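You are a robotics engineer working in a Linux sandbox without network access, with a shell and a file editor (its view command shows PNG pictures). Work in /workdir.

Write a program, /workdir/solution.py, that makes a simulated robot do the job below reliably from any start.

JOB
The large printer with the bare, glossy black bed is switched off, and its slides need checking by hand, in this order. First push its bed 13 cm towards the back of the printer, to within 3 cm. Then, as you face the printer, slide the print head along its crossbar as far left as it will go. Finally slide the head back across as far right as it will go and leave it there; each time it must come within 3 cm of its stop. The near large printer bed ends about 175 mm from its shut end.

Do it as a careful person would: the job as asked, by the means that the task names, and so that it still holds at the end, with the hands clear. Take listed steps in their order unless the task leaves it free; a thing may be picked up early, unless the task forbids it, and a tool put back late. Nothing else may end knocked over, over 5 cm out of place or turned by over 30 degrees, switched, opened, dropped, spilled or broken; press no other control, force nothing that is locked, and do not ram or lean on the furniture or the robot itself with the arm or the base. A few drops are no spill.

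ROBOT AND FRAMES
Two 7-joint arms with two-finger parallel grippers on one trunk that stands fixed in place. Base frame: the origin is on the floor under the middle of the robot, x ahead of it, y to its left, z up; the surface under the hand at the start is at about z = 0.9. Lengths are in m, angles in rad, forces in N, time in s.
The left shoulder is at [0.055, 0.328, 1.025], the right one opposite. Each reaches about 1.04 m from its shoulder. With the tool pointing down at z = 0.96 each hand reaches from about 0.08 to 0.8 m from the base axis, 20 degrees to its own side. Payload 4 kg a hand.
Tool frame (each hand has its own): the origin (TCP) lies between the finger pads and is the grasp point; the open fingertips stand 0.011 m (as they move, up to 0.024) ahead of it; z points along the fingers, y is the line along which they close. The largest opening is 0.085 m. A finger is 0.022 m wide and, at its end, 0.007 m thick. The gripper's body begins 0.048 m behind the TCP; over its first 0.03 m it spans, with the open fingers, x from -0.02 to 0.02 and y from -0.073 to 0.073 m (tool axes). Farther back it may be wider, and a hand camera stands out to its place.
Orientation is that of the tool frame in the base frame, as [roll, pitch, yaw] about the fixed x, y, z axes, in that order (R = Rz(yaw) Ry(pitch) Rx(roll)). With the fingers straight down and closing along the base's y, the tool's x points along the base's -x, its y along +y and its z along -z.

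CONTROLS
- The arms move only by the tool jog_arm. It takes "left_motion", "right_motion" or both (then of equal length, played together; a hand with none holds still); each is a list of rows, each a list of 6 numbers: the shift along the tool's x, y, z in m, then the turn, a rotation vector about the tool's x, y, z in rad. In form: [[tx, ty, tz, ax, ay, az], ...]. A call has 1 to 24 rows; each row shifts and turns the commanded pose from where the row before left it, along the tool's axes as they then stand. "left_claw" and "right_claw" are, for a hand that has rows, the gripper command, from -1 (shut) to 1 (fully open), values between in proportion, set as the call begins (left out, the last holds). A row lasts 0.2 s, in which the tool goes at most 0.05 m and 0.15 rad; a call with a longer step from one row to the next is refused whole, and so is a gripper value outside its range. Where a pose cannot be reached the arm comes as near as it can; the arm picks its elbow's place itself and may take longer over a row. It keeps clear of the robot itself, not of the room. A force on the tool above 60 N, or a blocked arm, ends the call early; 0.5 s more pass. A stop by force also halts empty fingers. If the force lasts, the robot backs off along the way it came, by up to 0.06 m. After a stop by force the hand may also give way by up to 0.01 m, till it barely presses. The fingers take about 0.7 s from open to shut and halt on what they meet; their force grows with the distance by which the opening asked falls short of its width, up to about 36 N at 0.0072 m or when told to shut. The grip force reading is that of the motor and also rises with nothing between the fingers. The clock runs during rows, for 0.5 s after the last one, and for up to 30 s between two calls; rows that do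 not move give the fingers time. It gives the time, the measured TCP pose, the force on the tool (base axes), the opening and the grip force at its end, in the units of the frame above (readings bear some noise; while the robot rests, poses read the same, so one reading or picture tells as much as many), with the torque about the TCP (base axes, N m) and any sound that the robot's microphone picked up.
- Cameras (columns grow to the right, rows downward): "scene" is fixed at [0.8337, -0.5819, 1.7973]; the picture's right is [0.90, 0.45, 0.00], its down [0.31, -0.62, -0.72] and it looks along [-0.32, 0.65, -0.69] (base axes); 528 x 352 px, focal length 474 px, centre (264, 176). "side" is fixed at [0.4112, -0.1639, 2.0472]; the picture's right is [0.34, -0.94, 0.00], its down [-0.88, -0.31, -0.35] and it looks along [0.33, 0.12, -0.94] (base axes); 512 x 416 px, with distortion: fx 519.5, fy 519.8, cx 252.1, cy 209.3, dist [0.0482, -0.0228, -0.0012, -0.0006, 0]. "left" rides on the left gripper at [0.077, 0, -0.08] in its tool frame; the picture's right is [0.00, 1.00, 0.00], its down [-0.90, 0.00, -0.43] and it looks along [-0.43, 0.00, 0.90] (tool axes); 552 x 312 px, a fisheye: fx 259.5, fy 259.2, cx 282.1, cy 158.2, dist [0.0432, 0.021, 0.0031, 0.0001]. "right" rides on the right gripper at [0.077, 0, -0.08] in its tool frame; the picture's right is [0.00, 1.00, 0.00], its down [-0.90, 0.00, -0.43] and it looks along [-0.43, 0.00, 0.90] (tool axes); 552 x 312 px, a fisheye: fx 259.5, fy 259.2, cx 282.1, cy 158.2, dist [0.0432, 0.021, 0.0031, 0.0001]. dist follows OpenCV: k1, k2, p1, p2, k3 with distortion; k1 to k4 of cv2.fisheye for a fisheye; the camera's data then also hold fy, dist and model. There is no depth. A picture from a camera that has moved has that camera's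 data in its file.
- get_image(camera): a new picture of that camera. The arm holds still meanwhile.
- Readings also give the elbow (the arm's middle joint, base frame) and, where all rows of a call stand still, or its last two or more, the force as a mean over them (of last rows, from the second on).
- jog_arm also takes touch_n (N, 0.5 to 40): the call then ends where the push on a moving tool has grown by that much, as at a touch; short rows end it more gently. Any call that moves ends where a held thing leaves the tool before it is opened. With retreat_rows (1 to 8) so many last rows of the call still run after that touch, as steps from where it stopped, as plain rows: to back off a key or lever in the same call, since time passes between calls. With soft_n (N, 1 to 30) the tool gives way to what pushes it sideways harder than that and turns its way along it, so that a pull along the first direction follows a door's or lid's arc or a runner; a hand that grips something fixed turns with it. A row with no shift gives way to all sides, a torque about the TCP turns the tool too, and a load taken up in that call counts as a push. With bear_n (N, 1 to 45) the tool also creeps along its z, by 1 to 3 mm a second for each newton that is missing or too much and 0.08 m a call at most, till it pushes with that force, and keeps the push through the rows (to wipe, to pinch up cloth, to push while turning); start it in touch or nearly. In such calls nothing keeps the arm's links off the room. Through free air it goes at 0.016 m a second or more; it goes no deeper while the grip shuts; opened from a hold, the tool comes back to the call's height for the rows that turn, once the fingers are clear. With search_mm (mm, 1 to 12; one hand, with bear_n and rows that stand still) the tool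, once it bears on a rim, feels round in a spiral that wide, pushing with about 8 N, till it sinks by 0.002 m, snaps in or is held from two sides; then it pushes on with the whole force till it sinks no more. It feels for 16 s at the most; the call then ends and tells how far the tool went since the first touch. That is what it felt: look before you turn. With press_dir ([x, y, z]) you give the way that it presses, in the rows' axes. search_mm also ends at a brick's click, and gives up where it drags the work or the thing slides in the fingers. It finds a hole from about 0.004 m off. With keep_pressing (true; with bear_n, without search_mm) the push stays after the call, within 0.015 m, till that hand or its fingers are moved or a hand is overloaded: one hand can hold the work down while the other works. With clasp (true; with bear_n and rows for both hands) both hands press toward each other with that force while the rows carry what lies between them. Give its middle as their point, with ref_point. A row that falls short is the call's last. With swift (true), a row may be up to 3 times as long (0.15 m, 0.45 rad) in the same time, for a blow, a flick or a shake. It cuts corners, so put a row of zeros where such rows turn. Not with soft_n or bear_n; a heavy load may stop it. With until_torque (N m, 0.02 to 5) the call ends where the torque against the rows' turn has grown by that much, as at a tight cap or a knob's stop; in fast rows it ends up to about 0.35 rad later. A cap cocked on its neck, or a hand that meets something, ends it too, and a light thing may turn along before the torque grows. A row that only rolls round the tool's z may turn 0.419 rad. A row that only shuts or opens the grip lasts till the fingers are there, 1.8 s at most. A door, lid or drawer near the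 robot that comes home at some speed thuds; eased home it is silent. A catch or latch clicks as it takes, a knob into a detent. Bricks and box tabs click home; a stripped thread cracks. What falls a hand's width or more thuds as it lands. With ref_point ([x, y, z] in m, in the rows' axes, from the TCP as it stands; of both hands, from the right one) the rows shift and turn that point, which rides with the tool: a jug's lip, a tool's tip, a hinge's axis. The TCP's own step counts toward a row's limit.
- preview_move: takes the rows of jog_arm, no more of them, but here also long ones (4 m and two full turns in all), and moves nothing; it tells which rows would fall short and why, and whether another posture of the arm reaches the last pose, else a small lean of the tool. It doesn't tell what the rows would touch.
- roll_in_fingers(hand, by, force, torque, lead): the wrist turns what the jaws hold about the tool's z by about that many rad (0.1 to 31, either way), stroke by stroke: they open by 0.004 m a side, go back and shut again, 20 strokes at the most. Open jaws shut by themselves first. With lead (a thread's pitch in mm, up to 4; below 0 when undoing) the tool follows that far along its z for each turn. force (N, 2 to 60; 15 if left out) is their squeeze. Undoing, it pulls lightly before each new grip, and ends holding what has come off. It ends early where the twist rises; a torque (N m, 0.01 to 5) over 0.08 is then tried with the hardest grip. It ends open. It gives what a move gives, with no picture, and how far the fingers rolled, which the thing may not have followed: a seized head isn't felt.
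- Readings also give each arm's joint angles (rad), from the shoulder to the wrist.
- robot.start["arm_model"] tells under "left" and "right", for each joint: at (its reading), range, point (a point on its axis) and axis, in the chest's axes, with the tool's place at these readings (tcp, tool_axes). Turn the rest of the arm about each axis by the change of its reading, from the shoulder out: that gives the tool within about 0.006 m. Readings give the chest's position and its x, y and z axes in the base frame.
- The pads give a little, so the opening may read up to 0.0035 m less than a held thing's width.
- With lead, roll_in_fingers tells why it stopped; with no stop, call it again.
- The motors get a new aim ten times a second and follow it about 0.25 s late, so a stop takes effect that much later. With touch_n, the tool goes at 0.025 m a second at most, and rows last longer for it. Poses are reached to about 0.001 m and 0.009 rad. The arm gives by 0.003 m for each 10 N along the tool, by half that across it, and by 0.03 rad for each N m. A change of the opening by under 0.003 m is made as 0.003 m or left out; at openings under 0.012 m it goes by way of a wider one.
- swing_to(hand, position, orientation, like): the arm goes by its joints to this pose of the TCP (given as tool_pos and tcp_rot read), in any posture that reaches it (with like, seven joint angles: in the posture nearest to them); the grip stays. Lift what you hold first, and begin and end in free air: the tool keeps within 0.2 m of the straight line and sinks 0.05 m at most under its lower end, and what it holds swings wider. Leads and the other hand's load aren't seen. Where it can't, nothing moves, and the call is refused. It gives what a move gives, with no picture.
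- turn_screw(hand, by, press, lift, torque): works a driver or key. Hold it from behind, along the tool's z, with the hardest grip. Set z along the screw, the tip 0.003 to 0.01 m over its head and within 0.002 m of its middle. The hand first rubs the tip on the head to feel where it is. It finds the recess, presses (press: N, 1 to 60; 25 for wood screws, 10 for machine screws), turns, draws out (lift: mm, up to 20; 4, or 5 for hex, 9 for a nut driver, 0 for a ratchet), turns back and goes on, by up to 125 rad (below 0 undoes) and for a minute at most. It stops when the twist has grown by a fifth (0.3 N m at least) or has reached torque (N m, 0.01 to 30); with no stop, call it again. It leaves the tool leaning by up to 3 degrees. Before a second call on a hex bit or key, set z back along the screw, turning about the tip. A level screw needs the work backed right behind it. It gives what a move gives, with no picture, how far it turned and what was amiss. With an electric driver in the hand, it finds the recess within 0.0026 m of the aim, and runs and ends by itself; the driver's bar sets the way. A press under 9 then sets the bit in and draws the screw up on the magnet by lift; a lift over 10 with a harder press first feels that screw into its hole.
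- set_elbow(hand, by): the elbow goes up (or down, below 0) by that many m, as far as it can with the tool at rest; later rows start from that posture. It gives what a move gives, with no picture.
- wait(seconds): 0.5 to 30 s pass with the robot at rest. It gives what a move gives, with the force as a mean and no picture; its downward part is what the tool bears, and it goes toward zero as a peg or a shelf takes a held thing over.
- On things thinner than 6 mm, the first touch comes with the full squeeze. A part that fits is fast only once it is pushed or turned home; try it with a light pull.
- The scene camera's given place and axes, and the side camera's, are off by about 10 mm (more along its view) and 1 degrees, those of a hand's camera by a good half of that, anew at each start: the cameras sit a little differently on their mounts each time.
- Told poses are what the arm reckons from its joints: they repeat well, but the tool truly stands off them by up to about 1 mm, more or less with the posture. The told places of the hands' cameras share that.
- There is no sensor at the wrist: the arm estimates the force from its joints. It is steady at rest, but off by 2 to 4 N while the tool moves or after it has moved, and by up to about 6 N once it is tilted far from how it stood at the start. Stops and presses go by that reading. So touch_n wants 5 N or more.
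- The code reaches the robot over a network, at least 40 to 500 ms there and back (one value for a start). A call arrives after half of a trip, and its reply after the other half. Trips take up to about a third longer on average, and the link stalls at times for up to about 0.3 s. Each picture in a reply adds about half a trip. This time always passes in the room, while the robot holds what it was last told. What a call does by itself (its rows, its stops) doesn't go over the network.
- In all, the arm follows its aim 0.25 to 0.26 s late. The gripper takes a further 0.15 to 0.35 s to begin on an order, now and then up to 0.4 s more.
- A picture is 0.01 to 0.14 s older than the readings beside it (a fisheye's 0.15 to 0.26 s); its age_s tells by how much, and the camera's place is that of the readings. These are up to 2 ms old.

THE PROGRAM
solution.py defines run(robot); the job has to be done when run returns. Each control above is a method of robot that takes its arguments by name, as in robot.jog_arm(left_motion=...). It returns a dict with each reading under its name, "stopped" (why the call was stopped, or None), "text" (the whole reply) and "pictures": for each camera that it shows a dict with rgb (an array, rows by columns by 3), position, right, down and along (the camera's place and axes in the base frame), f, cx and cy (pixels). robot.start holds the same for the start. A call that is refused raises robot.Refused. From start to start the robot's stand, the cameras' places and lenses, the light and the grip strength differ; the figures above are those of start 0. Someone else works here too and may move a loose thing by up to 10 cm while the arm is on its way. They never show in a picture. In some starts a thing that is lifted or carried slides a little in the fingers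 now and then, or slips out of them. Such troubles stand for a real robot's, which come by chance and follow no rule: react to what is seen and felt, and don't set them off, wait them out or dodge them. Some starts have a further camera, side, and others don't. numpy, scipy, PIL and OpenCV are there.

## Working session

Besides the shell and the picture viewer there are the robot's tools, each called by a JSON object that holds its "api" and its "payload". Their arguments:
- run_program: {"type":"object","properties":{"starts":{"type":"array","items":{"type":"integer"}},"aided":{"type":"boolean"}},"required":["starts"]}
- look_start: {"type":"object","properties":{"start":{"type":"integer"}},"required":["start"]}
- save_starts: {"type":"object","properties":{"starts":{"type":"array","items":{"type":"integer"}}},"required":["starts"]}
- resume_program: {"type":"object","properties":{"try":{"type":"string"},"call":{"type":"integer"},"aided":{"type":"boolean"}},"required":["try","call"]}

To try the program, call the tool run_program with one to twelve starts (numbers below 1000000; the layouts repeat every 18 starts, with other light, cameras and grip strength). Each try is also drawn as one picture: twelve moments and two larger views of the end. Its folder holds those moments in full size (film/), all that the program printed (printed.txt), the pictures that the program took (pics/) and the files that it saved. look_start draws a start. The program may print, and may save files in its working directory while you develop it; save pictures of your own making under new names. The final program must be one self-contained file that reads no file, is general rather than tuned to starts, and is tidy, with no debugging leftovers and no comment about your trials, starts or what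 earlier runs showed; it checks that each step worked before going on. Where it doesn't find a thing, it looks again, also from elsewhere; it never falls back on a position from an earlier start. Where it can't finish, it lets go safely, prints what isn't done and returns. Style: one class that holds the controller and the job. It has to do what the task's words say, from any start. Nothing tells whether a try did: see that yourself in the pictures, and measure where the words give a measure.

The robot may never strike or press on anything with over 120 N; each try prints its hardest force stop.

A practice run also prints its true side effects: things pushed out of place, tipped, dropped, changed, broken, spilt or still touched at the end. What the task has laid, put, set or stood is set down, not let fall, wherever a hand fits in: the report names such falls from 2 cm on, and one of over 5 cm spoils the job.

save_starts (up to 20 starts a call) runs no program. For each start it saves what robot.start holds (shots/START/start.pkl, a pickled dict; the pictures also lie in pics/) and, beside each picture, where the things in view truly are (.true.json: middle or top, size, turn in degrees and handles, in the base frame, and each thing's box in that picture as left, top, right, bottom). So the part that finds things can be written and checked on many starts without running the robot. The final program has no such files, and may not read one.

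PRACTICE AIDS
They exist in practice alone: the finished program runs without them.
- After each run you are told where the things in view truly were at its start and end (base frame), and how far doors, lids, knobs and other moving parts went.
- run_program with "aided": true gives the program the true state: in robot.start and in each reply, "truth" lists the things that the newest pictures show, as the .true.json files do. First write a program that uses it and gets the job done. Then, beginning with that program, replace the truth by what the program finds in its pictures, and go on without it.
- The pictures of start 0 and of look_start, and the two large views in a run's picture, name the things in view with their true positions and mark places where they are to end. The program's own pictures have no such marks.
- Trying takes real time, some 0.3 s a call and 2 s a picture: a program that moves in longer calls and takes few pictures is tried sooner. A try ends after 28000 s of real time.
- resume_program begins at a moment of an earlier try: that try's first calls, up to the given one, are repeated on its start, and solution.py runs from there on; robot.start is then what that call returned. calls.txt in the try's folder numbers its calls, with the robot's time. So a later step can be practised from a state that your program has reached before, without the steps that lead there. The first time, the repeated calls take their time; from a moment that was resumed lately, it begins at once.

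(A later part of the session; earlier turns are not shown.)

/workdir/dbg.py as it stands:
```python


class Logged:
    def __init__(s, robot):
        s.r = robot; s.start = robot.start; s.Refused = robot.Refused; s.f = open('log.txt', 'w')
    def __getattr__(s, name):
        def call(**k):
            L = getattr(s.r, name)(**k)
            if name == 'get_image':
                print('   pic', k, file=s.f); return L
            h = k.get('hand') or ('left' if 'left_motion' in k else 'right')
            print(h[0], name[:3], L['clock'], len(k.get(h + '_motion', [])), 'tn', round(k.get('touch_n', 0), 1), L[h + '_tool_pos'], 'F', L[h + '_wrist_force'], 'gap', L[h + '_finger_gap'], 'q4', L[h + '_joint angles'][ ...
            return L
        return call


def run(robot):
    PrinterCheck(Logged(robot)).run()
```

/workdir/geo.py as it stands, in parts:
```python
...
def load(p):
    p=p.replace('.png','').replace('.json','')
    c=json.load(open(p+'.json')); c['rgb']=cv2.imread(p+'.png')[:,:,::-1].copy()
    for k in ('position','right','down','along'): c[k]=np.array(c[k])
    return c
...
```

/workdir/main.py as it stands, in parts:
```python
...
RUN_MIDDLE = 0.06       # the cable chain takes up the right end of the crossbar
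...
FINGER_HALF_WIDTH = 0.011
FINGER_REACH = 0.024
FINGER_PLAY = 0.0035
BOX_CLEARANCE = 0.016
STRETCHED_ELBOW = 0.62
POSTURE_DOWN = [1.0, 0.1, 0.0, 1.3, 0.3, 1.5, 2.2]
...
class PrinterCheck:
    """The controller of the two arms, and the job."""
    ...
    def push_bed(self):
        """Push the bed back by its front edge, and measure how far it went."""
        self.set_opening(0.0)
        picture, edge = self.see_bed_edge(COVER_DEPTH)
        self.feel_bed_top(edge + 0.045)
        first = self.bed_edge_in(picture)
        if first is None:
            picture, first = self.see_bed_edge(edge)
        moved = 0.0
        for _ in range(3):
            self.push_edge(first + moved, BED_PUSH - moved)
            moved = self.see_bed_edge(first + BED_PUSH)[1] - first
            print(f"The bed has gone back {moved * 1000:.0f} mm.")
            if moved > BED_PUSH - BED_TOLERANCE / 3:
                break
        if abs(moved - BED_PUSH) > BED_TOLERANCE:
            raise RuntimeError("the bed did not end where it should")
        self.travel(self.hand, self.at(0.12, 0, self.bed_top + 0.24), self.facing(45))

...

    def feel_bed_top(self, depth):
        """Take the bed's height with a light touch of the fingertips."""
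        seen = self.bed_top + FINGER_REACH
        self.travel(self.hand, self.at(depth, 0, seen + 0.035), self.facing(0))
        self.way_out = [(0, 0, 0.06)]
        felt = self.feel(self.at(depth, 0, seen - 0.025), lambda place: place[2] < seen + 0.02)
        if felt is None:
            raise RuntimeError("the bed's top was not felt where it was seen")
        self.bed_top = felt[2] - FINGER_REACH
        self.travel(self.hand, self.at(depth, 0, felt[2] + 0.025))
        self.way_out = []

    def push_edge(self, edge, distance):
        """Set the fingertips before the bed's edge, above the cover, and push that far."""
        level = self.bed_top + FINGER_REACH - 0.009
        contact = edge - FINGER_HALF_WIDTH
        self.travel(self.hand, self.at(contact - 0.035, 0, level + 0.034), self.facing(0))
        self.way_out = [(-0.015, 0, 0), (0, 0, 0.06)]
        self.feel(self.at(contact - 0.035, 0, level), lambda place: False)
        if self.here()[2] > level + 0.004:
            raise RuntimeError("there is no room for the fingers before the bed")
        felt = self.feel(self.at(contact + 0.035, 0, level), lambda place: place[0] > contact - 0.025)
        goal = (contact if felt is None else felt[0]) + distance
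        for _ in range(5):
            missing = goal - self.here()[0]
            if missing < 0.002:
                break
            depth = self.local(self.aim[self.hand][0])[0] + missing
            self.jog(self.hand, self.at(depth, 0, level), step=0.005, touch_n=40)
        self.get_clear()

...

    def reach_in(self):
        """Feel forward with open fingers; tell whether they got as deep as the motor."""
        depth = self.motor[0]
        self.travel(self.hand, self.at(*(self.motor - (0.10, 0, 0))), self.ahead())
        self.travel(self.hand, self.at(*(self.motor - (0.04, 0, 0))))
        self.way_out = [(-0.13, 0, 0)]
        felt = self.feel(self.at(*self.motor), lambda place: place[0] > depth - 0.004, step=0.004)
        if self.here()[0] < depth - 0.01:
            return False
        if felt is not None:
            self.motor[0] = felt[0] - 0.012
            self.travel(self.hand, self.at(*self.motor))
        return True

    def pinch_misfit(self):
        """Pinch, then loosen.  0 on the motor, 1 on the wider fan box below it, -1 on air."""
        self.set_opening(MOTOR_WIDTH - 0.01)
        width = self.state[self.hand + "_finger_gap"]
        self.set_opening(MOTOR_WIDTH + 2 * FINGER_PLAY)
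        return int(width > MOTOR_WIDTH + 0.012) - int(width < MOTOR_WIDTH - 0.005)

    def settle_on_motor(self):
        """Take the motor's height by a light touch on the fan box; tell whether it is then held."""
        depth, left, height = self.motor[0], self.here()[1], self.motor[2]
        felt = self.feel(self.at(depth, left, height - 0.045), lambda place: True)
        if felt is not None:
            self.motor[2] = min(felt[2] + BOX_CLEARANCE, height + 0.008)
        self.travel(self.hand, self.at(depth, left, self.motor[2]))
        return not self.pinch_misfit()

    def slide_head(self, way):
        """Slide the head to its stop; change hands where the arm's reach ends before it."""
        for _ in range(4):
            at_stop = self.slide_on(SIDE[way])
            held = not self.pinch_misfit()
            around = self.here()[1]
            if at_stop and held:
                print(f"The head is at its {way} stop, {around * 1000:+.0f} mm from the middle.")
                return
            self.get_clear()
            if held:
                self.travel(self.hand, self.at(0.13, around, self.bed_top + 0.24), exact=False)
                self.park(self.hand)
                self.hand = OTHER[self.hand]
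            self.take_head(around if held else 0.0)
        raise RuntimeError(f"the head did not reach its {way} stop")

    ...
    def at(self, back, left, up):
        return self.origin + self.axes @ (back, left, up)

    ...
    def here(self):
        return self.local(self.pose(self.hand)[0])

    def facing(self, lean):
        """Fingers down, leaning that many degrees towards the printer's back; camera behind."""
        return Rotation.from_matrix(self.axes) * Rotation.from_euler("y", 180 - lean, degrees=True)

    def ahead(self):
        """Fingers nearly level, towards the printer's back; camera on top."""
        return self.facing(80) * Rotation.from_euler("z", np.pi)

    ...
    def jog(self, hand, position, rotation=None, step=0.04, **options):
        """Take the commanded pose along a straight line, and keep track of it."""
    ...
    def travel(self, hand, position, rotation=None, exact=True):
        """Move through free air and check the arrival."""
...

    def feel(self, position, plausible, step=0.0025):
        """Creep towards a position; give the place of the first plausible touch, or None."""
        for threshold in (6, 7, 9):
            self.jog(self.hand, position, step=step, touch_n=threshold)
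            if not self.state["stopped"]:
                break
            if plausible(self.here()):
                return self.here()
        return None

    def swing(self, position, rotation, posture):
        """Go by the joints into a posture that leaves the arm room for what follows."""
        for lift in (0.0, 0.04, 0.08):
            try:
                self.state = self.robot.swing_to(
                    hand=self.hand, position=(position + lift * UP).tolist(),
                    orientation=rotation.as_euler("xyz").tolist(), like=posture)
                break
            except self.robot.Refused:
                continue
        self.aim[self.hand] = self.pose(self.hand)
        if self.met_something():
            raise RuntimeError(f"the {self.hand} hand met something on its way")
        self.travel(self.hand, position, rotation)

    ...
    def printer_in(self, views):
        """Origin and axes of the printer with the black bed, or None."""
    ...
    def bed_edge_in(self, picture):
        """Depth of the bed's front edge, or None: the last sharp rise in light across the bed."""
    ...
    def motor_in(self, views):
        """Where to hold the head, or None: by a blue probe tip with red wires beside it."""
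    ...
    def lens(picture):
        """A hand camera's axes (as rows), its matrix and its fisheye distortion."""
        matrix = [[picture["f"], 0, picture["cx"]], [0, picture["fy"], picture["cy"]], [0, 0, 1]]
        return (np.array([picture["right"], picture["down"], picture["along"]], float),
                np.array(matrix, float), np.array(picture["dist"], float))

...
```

View /workdir/runs/009_start30/film.png

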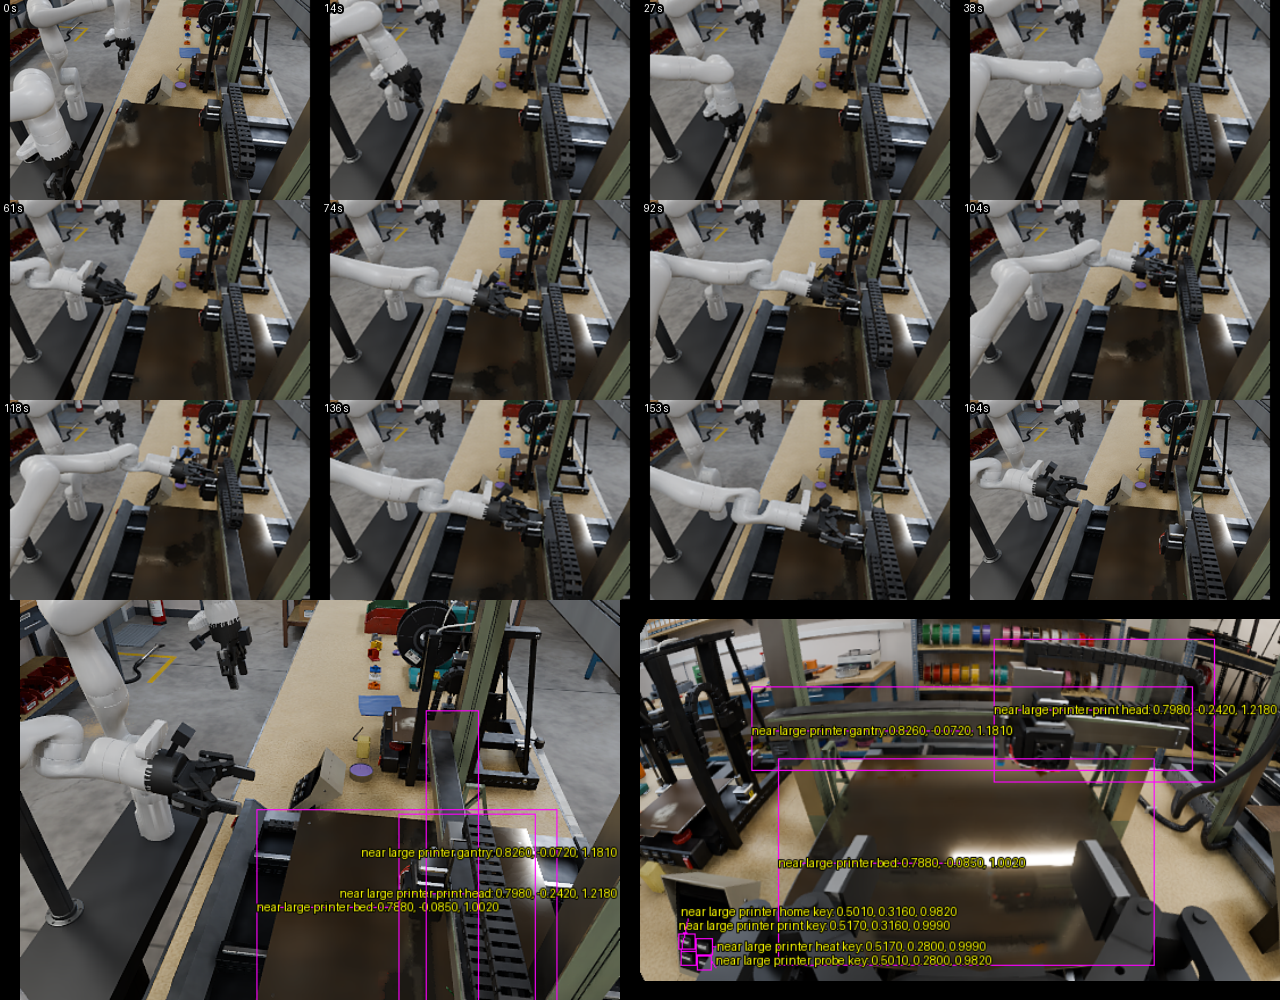

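```bash
cd /workdir && python3 - <<'E'
s=open('main.py').read()
def rep(a,b):
    global s
    assert s.count(a)==1,(s.count(a),a)
    s=s.replace(a,b)
a=s.index("    def reach_in(self):"); b=s.index("    def pinch_misfit(self):")
s=s[:a]+'''    def reach_in(self):
        """Feel forward with open fingers; tell whether they got as deep as the motor."""
        self.travel(self.hand, self.at(*(self.motor - (0.10, 0, 0))), self.ahead())
        self.travel(self.hand, self.at(*(self.motor - (0.04, 0, 0))))
        self.way_out = [(-0.13, 0, 0)]
        self.feel(self.at(*self.motor), step=0.004)
        return self.here()[0] > self.motor[0] - 0.005

'''+s[b:]
a=s.index("    def settle_on_motor(self):"); b=s.index("    def slide_head(self, way):")
s=s[:a]+'''    def settle_on_motor(self):
        """Place the fingers by light touches on the plate behind the motor and the box below it."""
        self.motor = self.here()
        self.jog(self.hand, self.at(*self.motor))
        for direction, clearance in (((1, 0, 0), PLATE_CLEARANCE), ((0, 0, -1), BOX_CLEARANCE)):
            direction = np.array(direction)
            self.feel(self.at(*(self.motor + 0.04 * direction)), after=0.004)
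            self.motor += ((self.here() - self.motor) @ direction - clearance) * direction
            self.travel(self.hand, self.at(*self.motor))
        return not self.pinch_misfit()

'''+s[b:]
a=s.index("    def feel(self, position"); b=s.index("    def swing(self")
s=s[:a]+'''    def feel(self, position, after=np.inf, step=0.0025):
        """Creep towards a position; tell whether something stopped the hand.

        A touch that comes before the hand has gone `after` far is doubted, and tried again.
        """
        start = self.here()
        for threshold in (6, 7, 9):
            self.jog(self.hand, position, step=step, touch_n=threshold)
            if not self.state["stopped"] or np.linalg.norm(self.here() - start) > after:
                break
        return bool(self.state["stopped"])

'''+s[b:]
a=s.index("    def feel_bed_top(self, depth):"); b=s.index("        for _ in range(5):\n            missing")
s=s[:a]+'''    def feel_bed_top(self, depth):
        """Take the bed's height with a light touch of the fingertips."""
        seen = self.bed_top + FINGER_REACH
        self.travel(self.hand, self.at(depth, 0, seen + 0.045), self.facing(0))
        self.way_out = [(0, 0, 0.06)]
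        if not self.feel(self.at(depth, 0, seen - 0.03), after=0.02):
            raise RuntimeError("the bed's top was not felt where it was seen")
        self.bed_top = self.here()[2] - FINGER_REACH
        self.travel(self.hand, self.at(depth, 0, self.here()[2] + 0.025))
        self.way_out = []

    def push_edge(self, edge, distance):
        """Set the fingertips before the bed's edge, above the cover, and push that far."""
        level = self.bed_top + FINGER_REACH - 0.009
        contact = edge - FINGER_HALF_WIDTH
        self.travel(self.hand, self.at(contact - 0.035, 0, level + 0.034), self.facing(0))
        self.way_out = [(-0.015, 0, 0), (0, 0, 0.06)]
        self.feel(self.at(contact - 0.035, 0, level))
        if self.here()[2] > level + 0.004:
            raise RuntimeError("there is no room for the fingers before the bed")
        if self.feel(self.at(contact + 0.035, 0, level), after=0.015):
            contact = self.here()[0]
'''+s[b:]
rep("missing = goal - self.here()[0]","missing = contact + distance - self.here()[0]")
rep("self.feel_bed_top(edge + 0.045)","self.feel_bed_top(edge + 0.06)")
rep("BOX_CLEARANCE = 0.016\n","PLATE_CLEARANCE = 0.01\nBOX_CLEARANCE = 0.015\n")
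open('main.py','w').write(s)
E
cat main.py dbg.py > solution.py; python3 -c "import solution"; cat ik.py | head -50; grep -h swi runs/00[789]*/log.txt | cut -c1-60 | head -40; python3 - <<'E'
import pickle,glob,numpy as np
for f in sorted(glob.glob('shots/*/start.pkl'),key=lambda x:int(x.split('/')[1])):
    s=pickle.load(open(f,'rb')); n=int(f.split('/')[1]); h='right' if n%3==0 else 'left'
    print(n,h[0],np.round(s[h+'_joint angles'],1),s[h+'_tool_pos'])
E
```

```text
import pickle,numpy as np
from scipy.spatial.transform import Rotation as Rot
from scipy.optimize import least_squares
from base import ori
np.set_printoptions(precision=2,suppress=True)
d=pickle.load(open('shots/0/start.pkl','rb'))
def fk(h,q):
    m=d['arm_model'][h]; R=np.eye(3);t=np.zeros(3);pts=[]
    for a,p,ax,qi in zip(m['at'],m['point'],m['axis'],q):
        p=np.array(p); pts.append(R@p+t+[0,0,1.025])
        Ri=Rot.from_rotvec(np.array(ax)/np.linalg.norm(ax)*(qi-a)).as_matrix()
        t=R@(p-Ri@p)+t;R=R@Ri
    return R@np.array(m['tcp'])+t+[0,0,1.025],R@np.array(m['tool_axes']).T,pts
def ik(h,p,R,q0):
    def f(q):
        P,Q,_=fk(h,q); return np.r_[P-p,0.3*Rot.from_matrix(Q.T@R).as_rotvec(),0.01*q[2]]
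    r=least_squares(f,q0); return r.x,np.abs(r.fun[:6]).max()
if __name__=='__main__':
  for h,s in (('right',-1),('left',1)):
    q=[0.6,0,0,1.7,0.3,1.2,2.4]
    for p,R in [([0.36,s*0.04,1.25],ori(20)),([0.36,s*0.04,1.10],ori(30)),([0.36,s*0.04,1.03],ori(0)),([0.52,s*0.04,1.03],ori(0)),([0.49,s*0.04,1.10],ori(30))]:
        q,e=ik(h,np.array(p),R,q); print(h,p,q,round(e,4),fk(h,q)[2][3])
    q=[0.8,0,0,1.9,1.4,0.9,-1.5]
    for p in [[0.55,s*0.04,1.25],[0.62,s*0.04,1.23],[0.765,s*0.04,1.23],[0.765,-s*0.19,1.23],[0.765,s*0.04,1.23],[0.765,s*0.24,1.23],[0.62,s*0.24,1.23]]:
        q,e=ik(h,np.array(p),ori(80,0,180),q); print(h,p,q,round(e,4),fk(h,q)[2][3])
r swi 8.3 0 tn 0 [0.3942, -0.0864, 1.2168] F [-1.0, -0.5, -0
r swi 52.9 0 tn 0 [0.5048, -0.0844, 1.25] F [-2.5, -0.6, -1.
r swi 100.0 0 tn 0 [0.5009, 0.1304, 1.2506] F [-1.0, 0.2, -2
r swi 161.3 0 tn 0 [0.5013, 0.1341, 1.2507] F [-1.5, -0.1, -
r swi 196.1 0 tn 0 [0.5009, 0.1344, 1.2508] F [-1.4, 0.3, -2
l swi 21.4 0 tn 0 [0.3903, -0.0368, 1.2172] F [1.6, 1.0, -2.
l swi 67.3 0 tn 0 [0.4996, -0.0351, 1.2521] F [1.6, 1.4, -6.
l swi 23.1 0 tn 0 [0.3904, 0.0197, 1.2184] F [1.7, -0.5, 1.3
l swi 72.3 0 tn 0 [0.5012, 0.02, 1.2507] F [1.1, 3.2, 3.0] g
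r swi 8.3 0 tn 0 [0.3946, -0.0866, 1.2158] F [-1.1, -1.8, 0.
r swi 52.7 0 tn 0 [0.5048, -0.0848, 1.2508] F [-1.1, -0.2, -
r swi 20.9 0 tn 0 [0.3827, -0.0853, 1.2194] F [-0.4, 2.1, -0
r swi 79.1 0 tn 0 [0.491, -0.0868, 1.2522] F [0.7, 3.6, 0.7]
l swi 125.9 0 tn 0 [0.4943, 0.1825, 1.2518] F [2.5, 1.6, 4.2
r swi 201.1 0 tn 0 [0.4901, -0.1854, 1.2526] F [-0.4, 3.7, 1
l swi 21.1 0 tn 0 [0.3835, -0.0333, 1.2269] F [-0.1, 0.9, 1.
l swi 68.5 0 tn 0 [0.4951, -0.0344, 1.2512] F [-1.4, 0.3, 2.
l swi 21.9 0 tn 0 [0.3896, 0.0135, 1.2231] F [0.6, 0.7, -1.0
l swi 69.9 0 tn 0 [0.5006, 0.0143, 1.251] F [2.4, -1.5, -2.1
r swi 10.5 0 tn 0 [0.3848, -0.0882, 1.2242] F [-0.4, 1.7, -1
r swi 60.7 0 tn 0 [0.4948, -0.0884, 1.2511] F [-0.3, 1.2, -2
l swi 9.1 0 tn 0 [0.3843, -0.0351, 1.2207] F [-0.8, 0.2, 0.1
l swi 57.1 0 tn 0 [0.4938, -0.0343, 1.2507] F [0.5, 0.3, -0.
r swi 21.1 0 tn 0 [0.3821, -0.0861, 1.22] F [0.3, 2.4, 0.4] 
r swi 66.5 0 tn 0 [0.4912, -0.0864, 1.2518] F [0.8, 3.3, 1.0
l swi 20.9 0 tn 0 [0.394, 0.0155, 1.208] F [0.2, 0.2, -0.5] 
l swi 66.5 0 tn 0 [0.5021, 0.0173, 1.2508] F [3.2, -0.9, -0.
r swi 10.2 0 tn 0 [0.3879, -0.0793, 1.2109] F [0.1, -1.0, -1
r swi 60.9 0 tn 0 [0.4985, -0.0802, 1.2505] F [0.5, 0.6, -0.
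l swi 20.5 0 tn 0 [0.3853, -0.039, 1.2211] F [-0.5, 1.4, 0.7
l swi 66.0 0 tn 0 [0.4935, -0.0371, 1.2509] F [0.9, 0.2, 0.2
0 r [ 1.4 -0.1  1.3  1.6  0.1  1.6  3. ] [0.3732, -0.335, 1.1291]
1 l [-1.9 -0.3 -1.4  1.6 -0.3  1.6 -2.7] [0.3742, 0.3347, 1.1299]
2 l [-1.9 -0.3 -1.4  1.6 -0.3  1.6 -2.6] [0.3739, 0.3358, 1.1296]
3 r [ 1.4 -0.1  1.3  1.6  0.1  1.6  3. ] [0.3734, -0.3354, 1.1293]
4 l [-1.9 -0.3 -1.4  1.6 -0.3  1.6 -2.6] [0.3736, 0.3349, 1.1293]
5 l [ 1.8 -0.5  1.2  1.6  0.5  1.7  2.6] [0.3736, 0.3352, 1.1292]
6 r [ 1.8 -0.5  1.2  1.6  0.5  1.7  2.6] [0.3736, -0.3349, 1.1292]
7 l [-1.9 -0.4 -1.4  1.6 -0.4  1.6 -2.6] [0.3732, 0.3347, 1.129]
8 l [-1.9 -0.2 -1.5  1.6 -0.2  1.6 -2.8] [0.3736, 0.3354, 1.1294]
9 r [ 1.4 -0.1  1.3  1.6  0.1  1.6  3. ] [0.3736, -0.3349, 1.1292]
10 l [-1.9 -0.2 -1.5  1.6 -0.2  1.6 -2.8] [0.3735, 0.3355, 1.1293]
11 l [-1.9 -0.3 -1.4  1.6 -0.3  1.6 -2.6] [0.3735, 0.3353, 1.1299]
12 r [ 1.8 -0.5  1.2  1.6  0.5  1.7  2.6] [0.3736, -0.3352, 1.1292]
13 l [-1.9 -0.3 -1.4  1.6 -0.3  1.6 -2.6] [0.374, 0.3353, 1.1293]
14 l [ 1.8 -0.5  1.2  1.6  0.5  1.7  2.6] [0.3744, 0.335, 1.1292]
15 r [ 1.4 -0.1  1.3  1.6  0.1  1.6  3. ] [0.373, -0.3361, 1.1289]
16 l [-1.9 -0.3 -1.4  1.6 -0.3  1.6 -2.6] [0.3734, 0.3359, 1.13]
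17 l [ 1.8 -0.5  1.2  1.6  0.5  1.7  2.6] [0.3736, 0.3356, 1.1293]
100 l [-1.9 -0.3 -1.4  1.6 -0.3  1.6 -2.6] [0.374, 0.3355, 1.1296]
101 l [-1.9 -0.2 -1.5  1.6 -0.2  1.6 -2.8] [0.3738, 0.3359, 1.1294]
102 r [ 1.8 -0.5  1.2  1.6  0.5  1.7  2.6] [0.3739, -0.3354, 1.1292]
103 l [-1.9 -0.3 -1.4  1.6 -0.3  1.6 -2.6] [0.3738, 0.3351, 1.1295]
104 l [-1.9 -0.2 -1.5  1.6 -0.2  1.6 -2.8] [0.3737, 0.3354, 1.1294]
105 r [ 1.8 -0.5  1.2  1.6  0.5  1.7  2.6] [0.3734, -0.3353, 1.1294]
106 l [-1.9 -0.4 -1.4  1.6 -0.4  1.6 -2.6] [0.3738, 0.3349, 1.1293]
107 l [ 1.8 -0.5  1.2  1.6  0.5  1.7  2.6] [0.3735, 0.3355, 1.1292]
108 r [ 1.4 -0.1  1.3  1.6  0.1  1.6  3. ] [0.3736, -0.3352, 1.1294]
109 l [-1.9 -0.3 -1.4  1.6 -0.3  1.6 -2.6] [0.3738, 0.3362, 1.1297]
110 l [-1.9 -0.4 -1.4  1.6 -0.4  1.6 -2.6] [0.3735, 0.3355, 1.1292]
111 r [ 1.8 -0.5  1.2  1.6  0.5  1.7  2.6] [0.3737, -0.3356, 1.1291]
112 l [-1.9 -0.4 -1.4  1.6 -0.4  1.6 -2.6] [0.3742, 0.3353, 1.1291]
113 l [ 1.8 -0.5  1.2  1.6  0.5  1.7  2.5] [0.3738, 0.3355, 1.1294]
114 r [ 1.8 -0.5  1.2  1.6  0.5  1.7  2.6] [0.3739, -0.3351, 1.1293]
115 l [ 1.8 -0.5  1.2  1.6  0.5  1.7  2.5] [0.3736, 0.3349, 1.1293]
116 l [ 1.9 -0.6  1.2  1.6  0.5  1.8  2.4] [0.3734, 0.3357, 1.1295]
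117 r [-1.9 -0.3 -1.4  1.6 -0.3  1.6 -2.7] [0.3727, -0.3356, 1.1285]
118 l [-1.9 -0.4 -1.4  1.6 -0.4  1.7 -2.6] [0.3729, 0.3348, 1.1294]
119 l [ 1.9 -0.6  1.2  1.6  0.5  1.7  2.4] [0.3736, 0.3356, 1.1291]
```

```bash
cd /workdir && cat main.py dbg.py > solution.py && echo "RUN_MIDDLE = 0.5 if True else 0" >> solution.py && sed -i 's/^RUN_MIDDLE = 0.5 if True else 0$//' solution.py && cat >> solution.py <<'E'
_find = PrinterCheck.printer_in
def _flip(self, views):
    global RUN_MIDDLE
    f = _find(self, views)
    if f: RUN_MIDDLE = 0.5 if f[0][1] < -0.06 else -0.5
    return f
PrinterCheck.printer_in = _flip
E
python3 -c "import solution"
```

```text
(no output)
```

{"api": "run_program", "payload": {"starts": [33,32]}}

```text
start 33: the program ran to its end; ended at 232 s after 105 calls; force stops 0; side effects: none; picture: runs/010_start33/film.png
truly, at the start (base frame, m): near large printer bed middle [0.659, -0.085, 1.002], slid to -0.105 (shut -0.15, open 0.2); near large printer print head middle [0.798, -0.122, 1.22], slid to -0.02 (shut -0.22, open 0.1); near large printer print key middle [0.517, 0.316, 0.999], slid to -0.0 (shut 0.0, open 0.003); near large printer home key middle [0.501, 0.316, 0.982], slid to -0.0 (shut 0.0, open 0.003); near large printer heat key middle [0.517, 0.28, 0.999], slid to -0.0 (shut 0.0, open 0.003); near large printer probe key middle [0.501, 0.28, 0.982], slid to -0.0 (shut 0.0, open 0.003); near large printer load key middle [0.517, 0.244, 0.999], slid to -0.0 (shut 0.0, open 0.003); near large printer stop key middle [0.501, 0.244, 0.982], slid to -0.0 (shut 0.0, open 0.003); near large printer power switch middle [0.364, 0.155, 0.964], turned to -7.0 degrees (shut -7.0, open 7.0); hex driver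 middle [0.394, -0.512, 0.904], turned -145.0 degrees; far large printer home key middle [0.525, -0.634, 1.011], slid to -0.0 (shut 0.0, open 0.003); far large printer print key middle [0.541, -0.634, 1.029], slid to -0.0 (shut 0.0, open 0.003); far large printer probe key middle [0.525, -0.67, 1.011], slid to -0.0 (shut 0.0, open 0.003); far large printer heat key middle [0.541, -0.67, 1.029], slid to -0.0 (shut 0.0, open 0.003); solid bed glue tin middle [0.66, 0.49, 0.911], turned -90.0 degrees; far large printer stop key middle [0.525, -0.706, 1.011], slid to -0.0 (shut 0.0, open 0.003)
truly, at the end (base frame, m): near large printer bed middle [0.789, -0.085, 1.002], slid to 0.0249 (shut -0.15, open 0.2); near large printer print head middle [0.798, -0.242, 1.217], slid to 0.1 (shut -0.22, open 0.1); near large printer print key middle [0.517, 0.316, 0.999], slid to -0.0 (shut 0.0, open 0.003); near large printer home key middle [0.501, 0.316, 0.982], slid to -0.0 (shut 0.0, open 0.003); near large printer heat key middle [0.517, 0.28, 0.999], slid to -0.0 (shut 0.0, open 0.003); near large printer probe key middle [0.501, 0.28, 0.982], slid to -0.0 (shut 0.0, open 0.003); near large printer load key middle [0.517, 0.244, 0.999], slid to -0.0 (shut 0.0, open 0.003); near large printer stop key middle [0.501, 0.244, 0.982], slid to -0.0 (shut 0.0, open 0.003); near large printer gantry middle [0.826, -0.072, 1.18], slid to 0.1057 (shut 0.0, open 0.44); near large printer power switch middle [0.364, 0.155, 0.964], turned to -7.0 degrees (shut -7.0, open 7.0)
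truly, parts that move: near large printer bed slides from -150 (shut) to 200 (open) mm: -105 at the start, -105 to 24.9 on the way, 24.9 at the end; near large printer print head slides from -220 (shut) to 100 (open) mm: -20 at the start, -220 to 100 on the way, 100 at the end; near large printer print key slides from 0 (shut) to 3 (open) mm: -0 at the start, -0 to -0 on the way, -0 at the end; near large printer home key slides from 0 (shut) to 3 (open) mm: -0 at the start, -0 to -0 on the way, -0 at the end; near large printer heat key slides from 0 (shut) to 3 (open) mm: -0 at the start, -0 to -0 on the way, -0 at the end; near large printer probe key slides from 0 (shut) to 3 (open) mm: -0 at the start, -0 to -0 on the way, -0 at the end; near large printer load key slides from 0 (shut) to 3 (open) mm: -0 at the start, -0 to -0 on the way, -0 at the end; near large printer stop key slides from 0 (shut) to 3 (open) mm: -0 at the start, -0 to -0 on the way, -0 at the end
Printer front at [ 0.371 -0.087  0.963]; working with the left hand.
The bed has gone back 130 mm.
The head is at its left stop, +225 mm from the middle.
The head is at its right stop, -101 mm from the middle.
Done: bed pushed back, head slid to its left stop and left at its right stop.

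start 32: the program ran to its end; ended at 237 s after 133 calls; force stops 0; side effects: none; picture: runs/010_start32/film.png
truly, at the start (base frame, m): near large printer bed middle [0.659, 0.015, 1.002], slid to -0.105 (shut -0.15, open 0.2); near large printer print head middle [0.798, -0.022, 1.22], slid to -0.02 (shut -0.22, open 0.1); near large printer power switch middle [0.364, 0.255, 0.964], turned to -7.0 degrees (shut -7.0, open 7.0); near large printer load key middle [0.517, 0.344, 0.999], slid to -0.0 (shut 0.0, open 0.003); near large printer stop key middle [0.501, 0.344, 0.982], slid to -0.0 (shut 0.0, open 0.003); near large printer heat key middle [0.517, 0.38, 0.999], slid to -0.0 (shut 0.0, open 0.003); near large printer probe key middle [0.501, 0.38, 0.982], slid to -0.0 (shut 0.0, open 0.003); near large printer print key middle [0.517, 0.416, 0.999], slid to -0.0 (shut 0.0, open 0.003); near large printer home key middle [0.501, 0.416, 0.982], slid to -0.0 (shut 0.0, open 0.003); hex driver middle [0.394, -0.412, 0.904], turned -145.0 degrees; far large printer home key middle [0.525, -0.534, 1.011], slid to -0.0 (shut 0.0, open 0.003); far large printer print key middle [0.541, -0.534, 1.029], slid to -0.0 (shut 0.0, open 0.003); far large printer probe key middle [0.525, -0.57, 1.011], slid to -0.0 (shut 0.0, open 0.003); far large printer heat key middle [0.541, -0.57, 1.029], slid to -0.0 (shut 0.0, open 0.003); far large printer stop key middle [0.525, -0.606, 1.011], slid to -0.0 (shut 0.0, open 0.003); far large printer load key middle [0.541, -0.606, 1.029], slid to -0.0 (shut 0.0, open 0.003)
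truly, at the end (base frame, m): near large printer bed middle [0.79, 0.015, 1.002], slid to 0.0255 (shut -0.15, open 0.2); near large printer print head middle [0.798, -0.142, 1.217], slid to 0.1 (shut -0.22, open 0.1); near large printer print key middle [0.517, 0.416, 0.999], slid to -0.0 (shut 0.0, open 0.003); near large printer heat key middle [0.517, 0.38, 0.999], slid to -0.0 (shut 0.0, open 0.003); near large printer home key middle [0.501, 0.416, 0.982], slid to -0.0 (shut 0.0, open 0.003); near large printer probe key middle [0.501, 0.38, 0.982], slid to -0.0 (shut 0.0, open 0.003); near large printer load key middle [0.517, 0.344, 0.999], slid to -0.0 (shut 0.0, open 0.003); near large printer stop key middle [0.501, 0.344, 0.982], slid to -0.0 (shut 0.0, open 0.003); near large printer power switch middle [0.364, 0.255, 0.964], turned to -7.0 degrees (shut -7.0, open 7.0); near large printer gantry middle [0.826, 0.028, 1.18], slid to 0.1058 (shut 0.0, open 0.44)
truly, parts that move: near large printer bed slides from -150 (shut) to 200 (open) mm: -105 at the start, -105 to 25.5 on the way, 25.5 at the end; near large printer print head slides from -220 (shut) to 100 (open) mm: -20 at the start, -220 to 100 on the way, 100 at the end; near large printer power switch turns from -7 (shut) to 7 (open) degrees: -7 at the start, -7 to -7 on the way, -7 at the end; near large printer load key slides from 0 (shut) to 3 (open) mm: -0 at the start, -0 to -0 on the way, -0 at the end; near large printer stop key slides from 0 (shut) to 3 (open) mm: -0 at the start, -0 to -0 on the way, -0 at the end; near large printer heat key slides from 0 (shut) to 3 (open) mm: -0 at the start, -0 to -0 on the way, -0 at the end; near large printer probe key slides from 0 (shut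) to 3 (open) mm: -0 at the start, -0 to -0 on the way, -0 at the end; near large printer print key slides from 0 (shut) to 3 (open) mm: -0 at the start, -0 to -0 on the way, -0 at the end
Printer front at [0.364 0.015 0.961]; working with the right hand.
The bed has gone back 129 mm.
The head is at its left stop, +221 mm from the middle.
The head is at its right stop, -101 mm from the middle.
Done: bed pushed back, head slid to its left stop and left at its right stop.
```

```bash
cd /workdir && grep -v pic runs/010_start32/log.txt | cut -c1-112 | sed -n '27,50p'; cat > stress.py <<'E'
import glob,pickle,sys,cv2,copy
from multiprocessing import Pool
from geo import *
import main as S
cv2.setNumThreads(1)
np.set_printoptions(precision=3,suppress=True,linewidth=200)
class R: start=pickle.load(open('shots/0/start.pkl','rb'))
def job(a):
    d,seed=a; rng=np.random.default_rng(seed)
    s=int(d.split('start')[1]); yc=-0.085+0.05*(s%3)
    f=[x for x in sorted(glob.glob(f'{d}/pics/*.png')) if 'left' in x or 'right' in x]
    V=[load(x) for x in f[:10]]
    g=rng.uniform(0.7,1.35); cast=rng.uniform(0.9,1.1,3); b=rng.uniform(0.1,0.9); n=rng.uniform(0,4)
    for v in V:
        im=cv2.GaussianBlur(v['rgb'].astype(np.float32),(0,0),b)*g*cast+rng.normal(0,n,v['rgb'].shape)
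        v['rgb']=np.clip(im,0,255).astype(np.uint8)
    c=S.PrinterCheck(R); bad=[]
    a=c.printer_in(V[:4])
    if a is None: bad.append('noprinter4')
    elif np.abs(a[0]-[0.3685,yc,0.964]).max()>0.025: bad.append(('WRONGprinter',a[0]))
    b5=c.printer_in(V[:5]) or a
    if b5 is None: bad.append('noprinter5'); b5=(np.array([0.3685,yc,0.964]),np.eye(3))
    elif np.abs(b5[0]-[0.3685,yc,0.964]).max()>0.02: bad.append(('WRONGprinter5',b5[0]))
    c.origin,c.axes=b5; c.bed_top=1.011-c.origin[2]
    e=[c.bed_edge_in(v) for v in V[5:7]]
    if None in e or abs(e[0]+c.origin[0]-0.399)>0.02 or abs(e[1]-e[0]-0.13)>0.006: bad.append(('edge',e))
    m=c.motor_in(V[7:10])
    if m is None: bad.append('nohead')
    elif np.abs(c.at(*m)-[0.758,yc+0.02,1.23]).max()>0.018: bad.append(('WRONGhead',c.at(*m)))
    return (s,seed,round(g,2),cast,round(b,2),round(n,1),bad)
if __name__=='__main__':
    D=[d for d in sys.argv[1:] if d!='runs/008_start24']
    with Pool() as p: r=p.map(job,[(d,100*i+k) for i,d in enumerate(D) for k in range(10)])
    B=[x for x in r if x[-1]]
    for x in B: print(*x)
    print(len(B),'of',len(r))
E
nproc; time python3 stress.py runs/005_start* runs/007_start2[23] runs/008_start* runs/009_start* runs/010_start*
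```

```text
r jog 64.6 3 tn 0 [0.6561, 0.0345, 1.2313] F [3.3, -0.4, 0.8] gap 0.0853 q4 1.534  
r jog 65.8 2 tn 0 [0.7171, 0.0344, 1.232] F [2.8, 1.3, -0.5] gap 0.0853 q4 1.375  
r jog 68.4 10 tn 6 [0.7563, 0.0335, 1.2315] F [2.4, 1.0, 0.7] gap 0.0853 q4 1.264  
r jog 70.0 1 tn 0 [0.7558, 0.0353, 1.232] F [1.7, 1.9, 0.1] gap 0.042 q4 1.264  
r jog 71.3 1 tn 0 [0.7561, 0.0343, 1.2324] F [1.7, 0.3, -0.3] gap 0.0488 q4 1.264  
r jog 72.1 1 tn 0 [0.7563, 0.0342, 1.2332] F [1.7, 1.1, -0.2] gap 0.0488 q4 1.262  
r jog 74.7 16 tn 6 [0.7714, 0.0348, 1.2323] F [-0.9, 0.2, 1.1] gap 0.0488 q4 1.216 hand): the force on the tool 
r jog 75.7 1 tn 0 [0.7618, 0.0333, 1.2325] F [2.8, 1.0, 0.1] gap 0.0488 q4 1.248  
r jog 78.6 16 tn 6 [0.7617, 0.033, 1.2148] F [3.9, 0.2, 0.7] gap 0.0488 q4 1.29  hand): the force on the tool ch
r jog 79.4 1 tn 0 [0.7615, 0.0349, 1.2285] F [3.0, 1.6, -1.4] gap 0.0488 q4 1.253  
r jog 80.7 1 tn 0 [0.7617, 0.0356, 1.2298] F [3.2, 2.5, -0.8] gap 0.042 q4 1.251  
r jog 81.9 1 tn 0 [0.7618, 0.0354, 1.2299] F [2.9, 0.8, -0.4] gap 0.0488 q4 1.251  
r jog 84.5 10 tn 22.0 [0.763, 0.0694, 1.2302] F [1.2, -5.2, -0.1] gap 0.0495 q4 1.129  
r jog 87.2 10 tn 15.0 [0.7631, 0.1092, 1.2301] F [2.8, -5.7, -0.3] gap 0.0495 q4 0.983  
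r jog 89.8 10 tn 14.8 [0.7633, 0.1498, 1.2301] F [3.8, -4.8, -0.4] gap 0.0493 q4 0.796  
r jog 92.4 10 tn 15.4 [0.7636, 0.1894, 1.2299] F [2.6, -5.4, -0.7] gap 0.0495 q4 0.552  
r jog 93.7 1 tn 0 [0.763, 0.1906, 1.2299] F [0.4, -5.8, 0.0] gap 0.042 q4 0.546  
r jog 95.5 1 tn 0 [0.763, 0.1907, 1.2299] F [2.9, 1.4, 0.2] gap 0.0488 q4 0.552  
r jog 96.9 1 tn 0 [0.763, 0.1907, 1.2298] F [2.9, 1.2, 0.3] gap 0.0853 q4 0.552  
r jog 99.4 9 tn 0 [0.6338, 0.1911, 1.2305] F [3.6, 0.9, -0.1] gap 0.0853 q4 1.028  
r jog 101.0 5 tn 0 [0.4938, 0.1904, 1.2502] F [2.4, 1.6, -1.4] gap 0.0853 q4 1.222  
r jog 105.5 19 tn 0 [0.3284, -0.4185, 1.2161] F [2.4, 2.1, -1.5] gap 0.0853 q4 2.464  
l swi 112.8 0 tn 0 [0.494, 0.1904, 1.2499] F [-3.4, 2.5, -1.0] gap 0.0853 q4 2.231  
l jog 113.7 1 tn 0 [0.4941, 0.1909, 1.25] F [-3.7, 2.4, -1.2] gap 0.0853 q4 2.231  
2
1 1 1.03 [1.09  0.929 1.09 ] 0.35 1.7 [('WRONGhead', array([0.739, 0.055, 1.365]))]
1 4 1.31 [1.002 1.095 0.916] 0.59 1.5 ['nohead']
1 8 0.91 [1.097 0.964 1.058] 0.8 1.6 [('WRONGhead', array([0.738, 0.054, 1.364]))]
2 205 1.29 [0.946 1.065 0.938] 0.44 0.5 [('WRONGhead', array([0.742, 0.105, 1.364]))]
2 206 1.26 [0.978 1.099 0.964] 0.81 0.4 [('WRONGhead', array([0.742, 0.105, 1.364]))]
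2 207 0.88 [0.999 1.077 1.015] 0.75 1.9 ['nohead']
3 303 0.84 [0.983 1.062 0.955] 0.75 0.4 ['nohead']
3 306 0.74 [0.96  0.93  1.072] 0.88 3.4 [('WRONGhead', array([0.737, 0.004, 1.365]))]
3 309 0.85 [0.912 1.097 1.023] 0.3 2.5 ['nohead']
22 406 0.75 [0.916 1.096 0.998] 0.89 2.9 ['nohead']
23 502 0.79 [0.976 1.063 0.993] 0.5 0.3 ['nohead']
23 503 0.97 [0.95  1.041 1.003] 0.82 0.6 ['nohead']
23 504 0.71 [0.905 1.019 1.043] 0.82 3.8 [('WRONGhead', array([0.743, 0.077, 1.386]))]
23 507 0.87 [0.947 1.02  1.   ] 0.11 0.4 [('WRONGhead', array([0.761, 0.044, 1.381]))]
23 508 1.25 [0.944 1.087 0.93 ] 0.36 2.1 ['nohead']
21 607 1.12 [1.028 1.098 0.902] 0.32 1.4 [('WRONGhead', array([ 0.764, -0.055,  1.382]))]
26 804 1.25 [1.039 1.095 0.923] 0.46 1.1 ['nohead']
27 900 0.7 [0.909 1.081 0.932] 0.71 2.0 [('WRONGhead', array([ 0.751, -0.057,  1.381]))]
30 1300 1.3 [0.919 1.082 0.913] 0.61 2.0 [('WRONGhead', array([ 0.76 , -0.054,  1.379]))]
31 1405 0.92 [0.948 1.099 0.947] 0.71 3.2 [('WRONGhead', array([ 0.751, -0.007,  1.382]))]
32 1502 1.12 [1.01  1.074 0.912] 0.59 3.8 [('WRONGhead', array([0.765, 0.042, 1.382]))]
33 1602 1.34 [0.929 1.062 0.923] 0.38 3.3 [('WRONGhead', array([ 0.754, -0.054,  1.379]))]
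33 1605 1.25 [1.056 0.913 1.059] 0.33 3.2 ['noprinter4']
23 of 170
real	0m34.185s
user	1m2.366s
sys	0m1.083s
```

```bash
cd /workdir && python3 - <<'E'
import pickle,glob,numpy as np,cv2
np.set_printoptions(precision=3,suppress=True,linewidth=200)
for h in ('left','right'):
  for L in range(3):
    M=[]
    for f in glob.glob('shots/*/start.pkl'):
        n=int(f.split('/')[1])
        if n%3!=L: continue
        im=pickle.load(open(f,'rb'))['pictures'][h]['rgb'].astype(float)
        M.append(im.reshape(-1,3).mean(0))
    M=np.array(M); g=M.mean(1); c=M/g[:,None]; c/=np.median(c,0); g/=np.median(g)
    print(h,L,len(M),'gain',g.min().round(2),g.max().round(2),'cast min',c.min(0),'max',c.max(0))
E
cat > tipdiag.py <<'E'
import glob,pickle,sys,cv2
from geo import *
import main as S
np.set_printoptions(precision=2,suppress=True,linewidth=200)
class R: start=pickle.load(open('shots/0/start.pkl','rb'))
T=[]
for d in sys.argv[1:]:
    if d=='runs/008_start24': continue
    s=int(d.split('start')[1]); yc=-0.085+0.05*(s%3)
    f=[x for x in sorted(glob.glob(f'{d}/pics/*.png')) if 'left' in x or 'right' in x]
    V=[load(x) for x in f[7:10]]; c=S.PrinterCheck(R); row=[];ims=[]
    for v in V:
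        ax,K,D=c.lens(v); p=(np.array([0.78,yc+0.08,1.13])-v['position'])@ax.T
        u=cv2.fisheye.distortPoints(np.array([[p[:2]/p[2]]]),K,D)[0,0].round().astype(int)
        im=cv2.GaussianBlur(v['rgb'].astype(np.float32)/255,(3,3),0)[u[1]-15:u[1]+16,u[0]-15:u[0]+16]
        sc=im[...,2]-im[...,0]; y,x=np.unravel_index(sc.argmax(),sc.shape)
        hsv=cv2.cvtColor(im,cv2.COLOR_RGB2HSV)[y,x]; row+=[int(hsv[0]),round(float(hsv[1]),2),round(float(hsv[2]),2),'|']
        ims.append(cv2.resize(v['rgb'][u[1]-40:u[1]+25,u[0]-20:u[0]+70],None,fx=2.2,fy=2.2,interpolation=cv2.INTER_NEAREST))
    T.append(np.hstack(ims)); print(s,*row)
while len(T)%3: T.append(T[0]*0)
cv2.imwrite('v/tips.png',np.vstack([np.hstack(T[i:i+3]) for i in range(0,len(T),3)])[...,::-1])
E
python3 tipdiag.py runs/005_start* runs/007_start2[23] runs/008_start* runs/009_start* runs/010_start*
```

```text
left 0 12 gain 0.91 1.19 cast min [0.919 0.985 0.929] max [1.065 1.013 1.096]
left 1 13 gain 0.92 1.13 cast min [0.966 0.99  0.895] max [1.087 1.013 1.044]
left 2 13 gain 0.82 1.14 cast min [0.93  0.976 0.941] max [1.046 1.012 1.094]
right 0 12 gain 0.86 1.18 cast min [0.953 0.986 0.978] max [1.021 1.013 1.067]
right 1 13 gain 0.89 1.14 cast min [0.979 0.983 0.895] max [1.082 1.012 1.029]
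right 2 13 gain 0.87 1.27 cast min [0.957 0.984 0.939] max [1.053 1.013 1.064]
1 207 0.47 0.48 | 201 0.67 0.49 | 209 0.38 0.28 |
13 208 0.49 0.59 | 200 0.79 0.63 | 209 0.48 0.36 |
2 198 0.68 0.53 | 197 0.82 0.56 | 200 0.63 0.33 |
3 208 0.42 0.49 | 199 0.73 0.57 | 212 0.39 0.26 |
22 199 0.74 0.54 | 198 0.77 0.58 | 198 0.84 0.57 |
23 201 0.69 0.51 | 201 0.57 0.63 | 202 0.64 0.63 |
21 198 0.75 0.5 | 200 0.73 0.61 | 199 0.78 0.6 |
25 199 0.71 0.66 | 198 0.75 0.67 | 198 0.8 0.61 |
26 197 0.8 0.39 | 201 0.74 0.47 | 199 0.8 0.43 |
27 202 0.71 0.57 | 200 0.74 0.63 | 200 0.78 0.62 |
28 199 0.73 0.49 | 200 0.75 0.44 | 199 0.86 0.49 |
24 205 0.7 0.5 | 204 0.71 0.61 | 204 0.82 0.52 |
29 201 0.77 0.5 | 201 0.85 0.45 | 200 0.85 0.51 |
30 201 0.8 0.45 | 201 0.8 0.52 | 201 0.86 0.53 |
31 203 0.74 0.47 | 204 0.73 0.59 | 203 0.75 0.63 |
32 197 0.76 0.44 | 198 0.69 0.46 | 198 0.79 0.46 |
33 197 0.75 0.59 | 200 0.6 0.68 | 200 0.66 0.66 |
```

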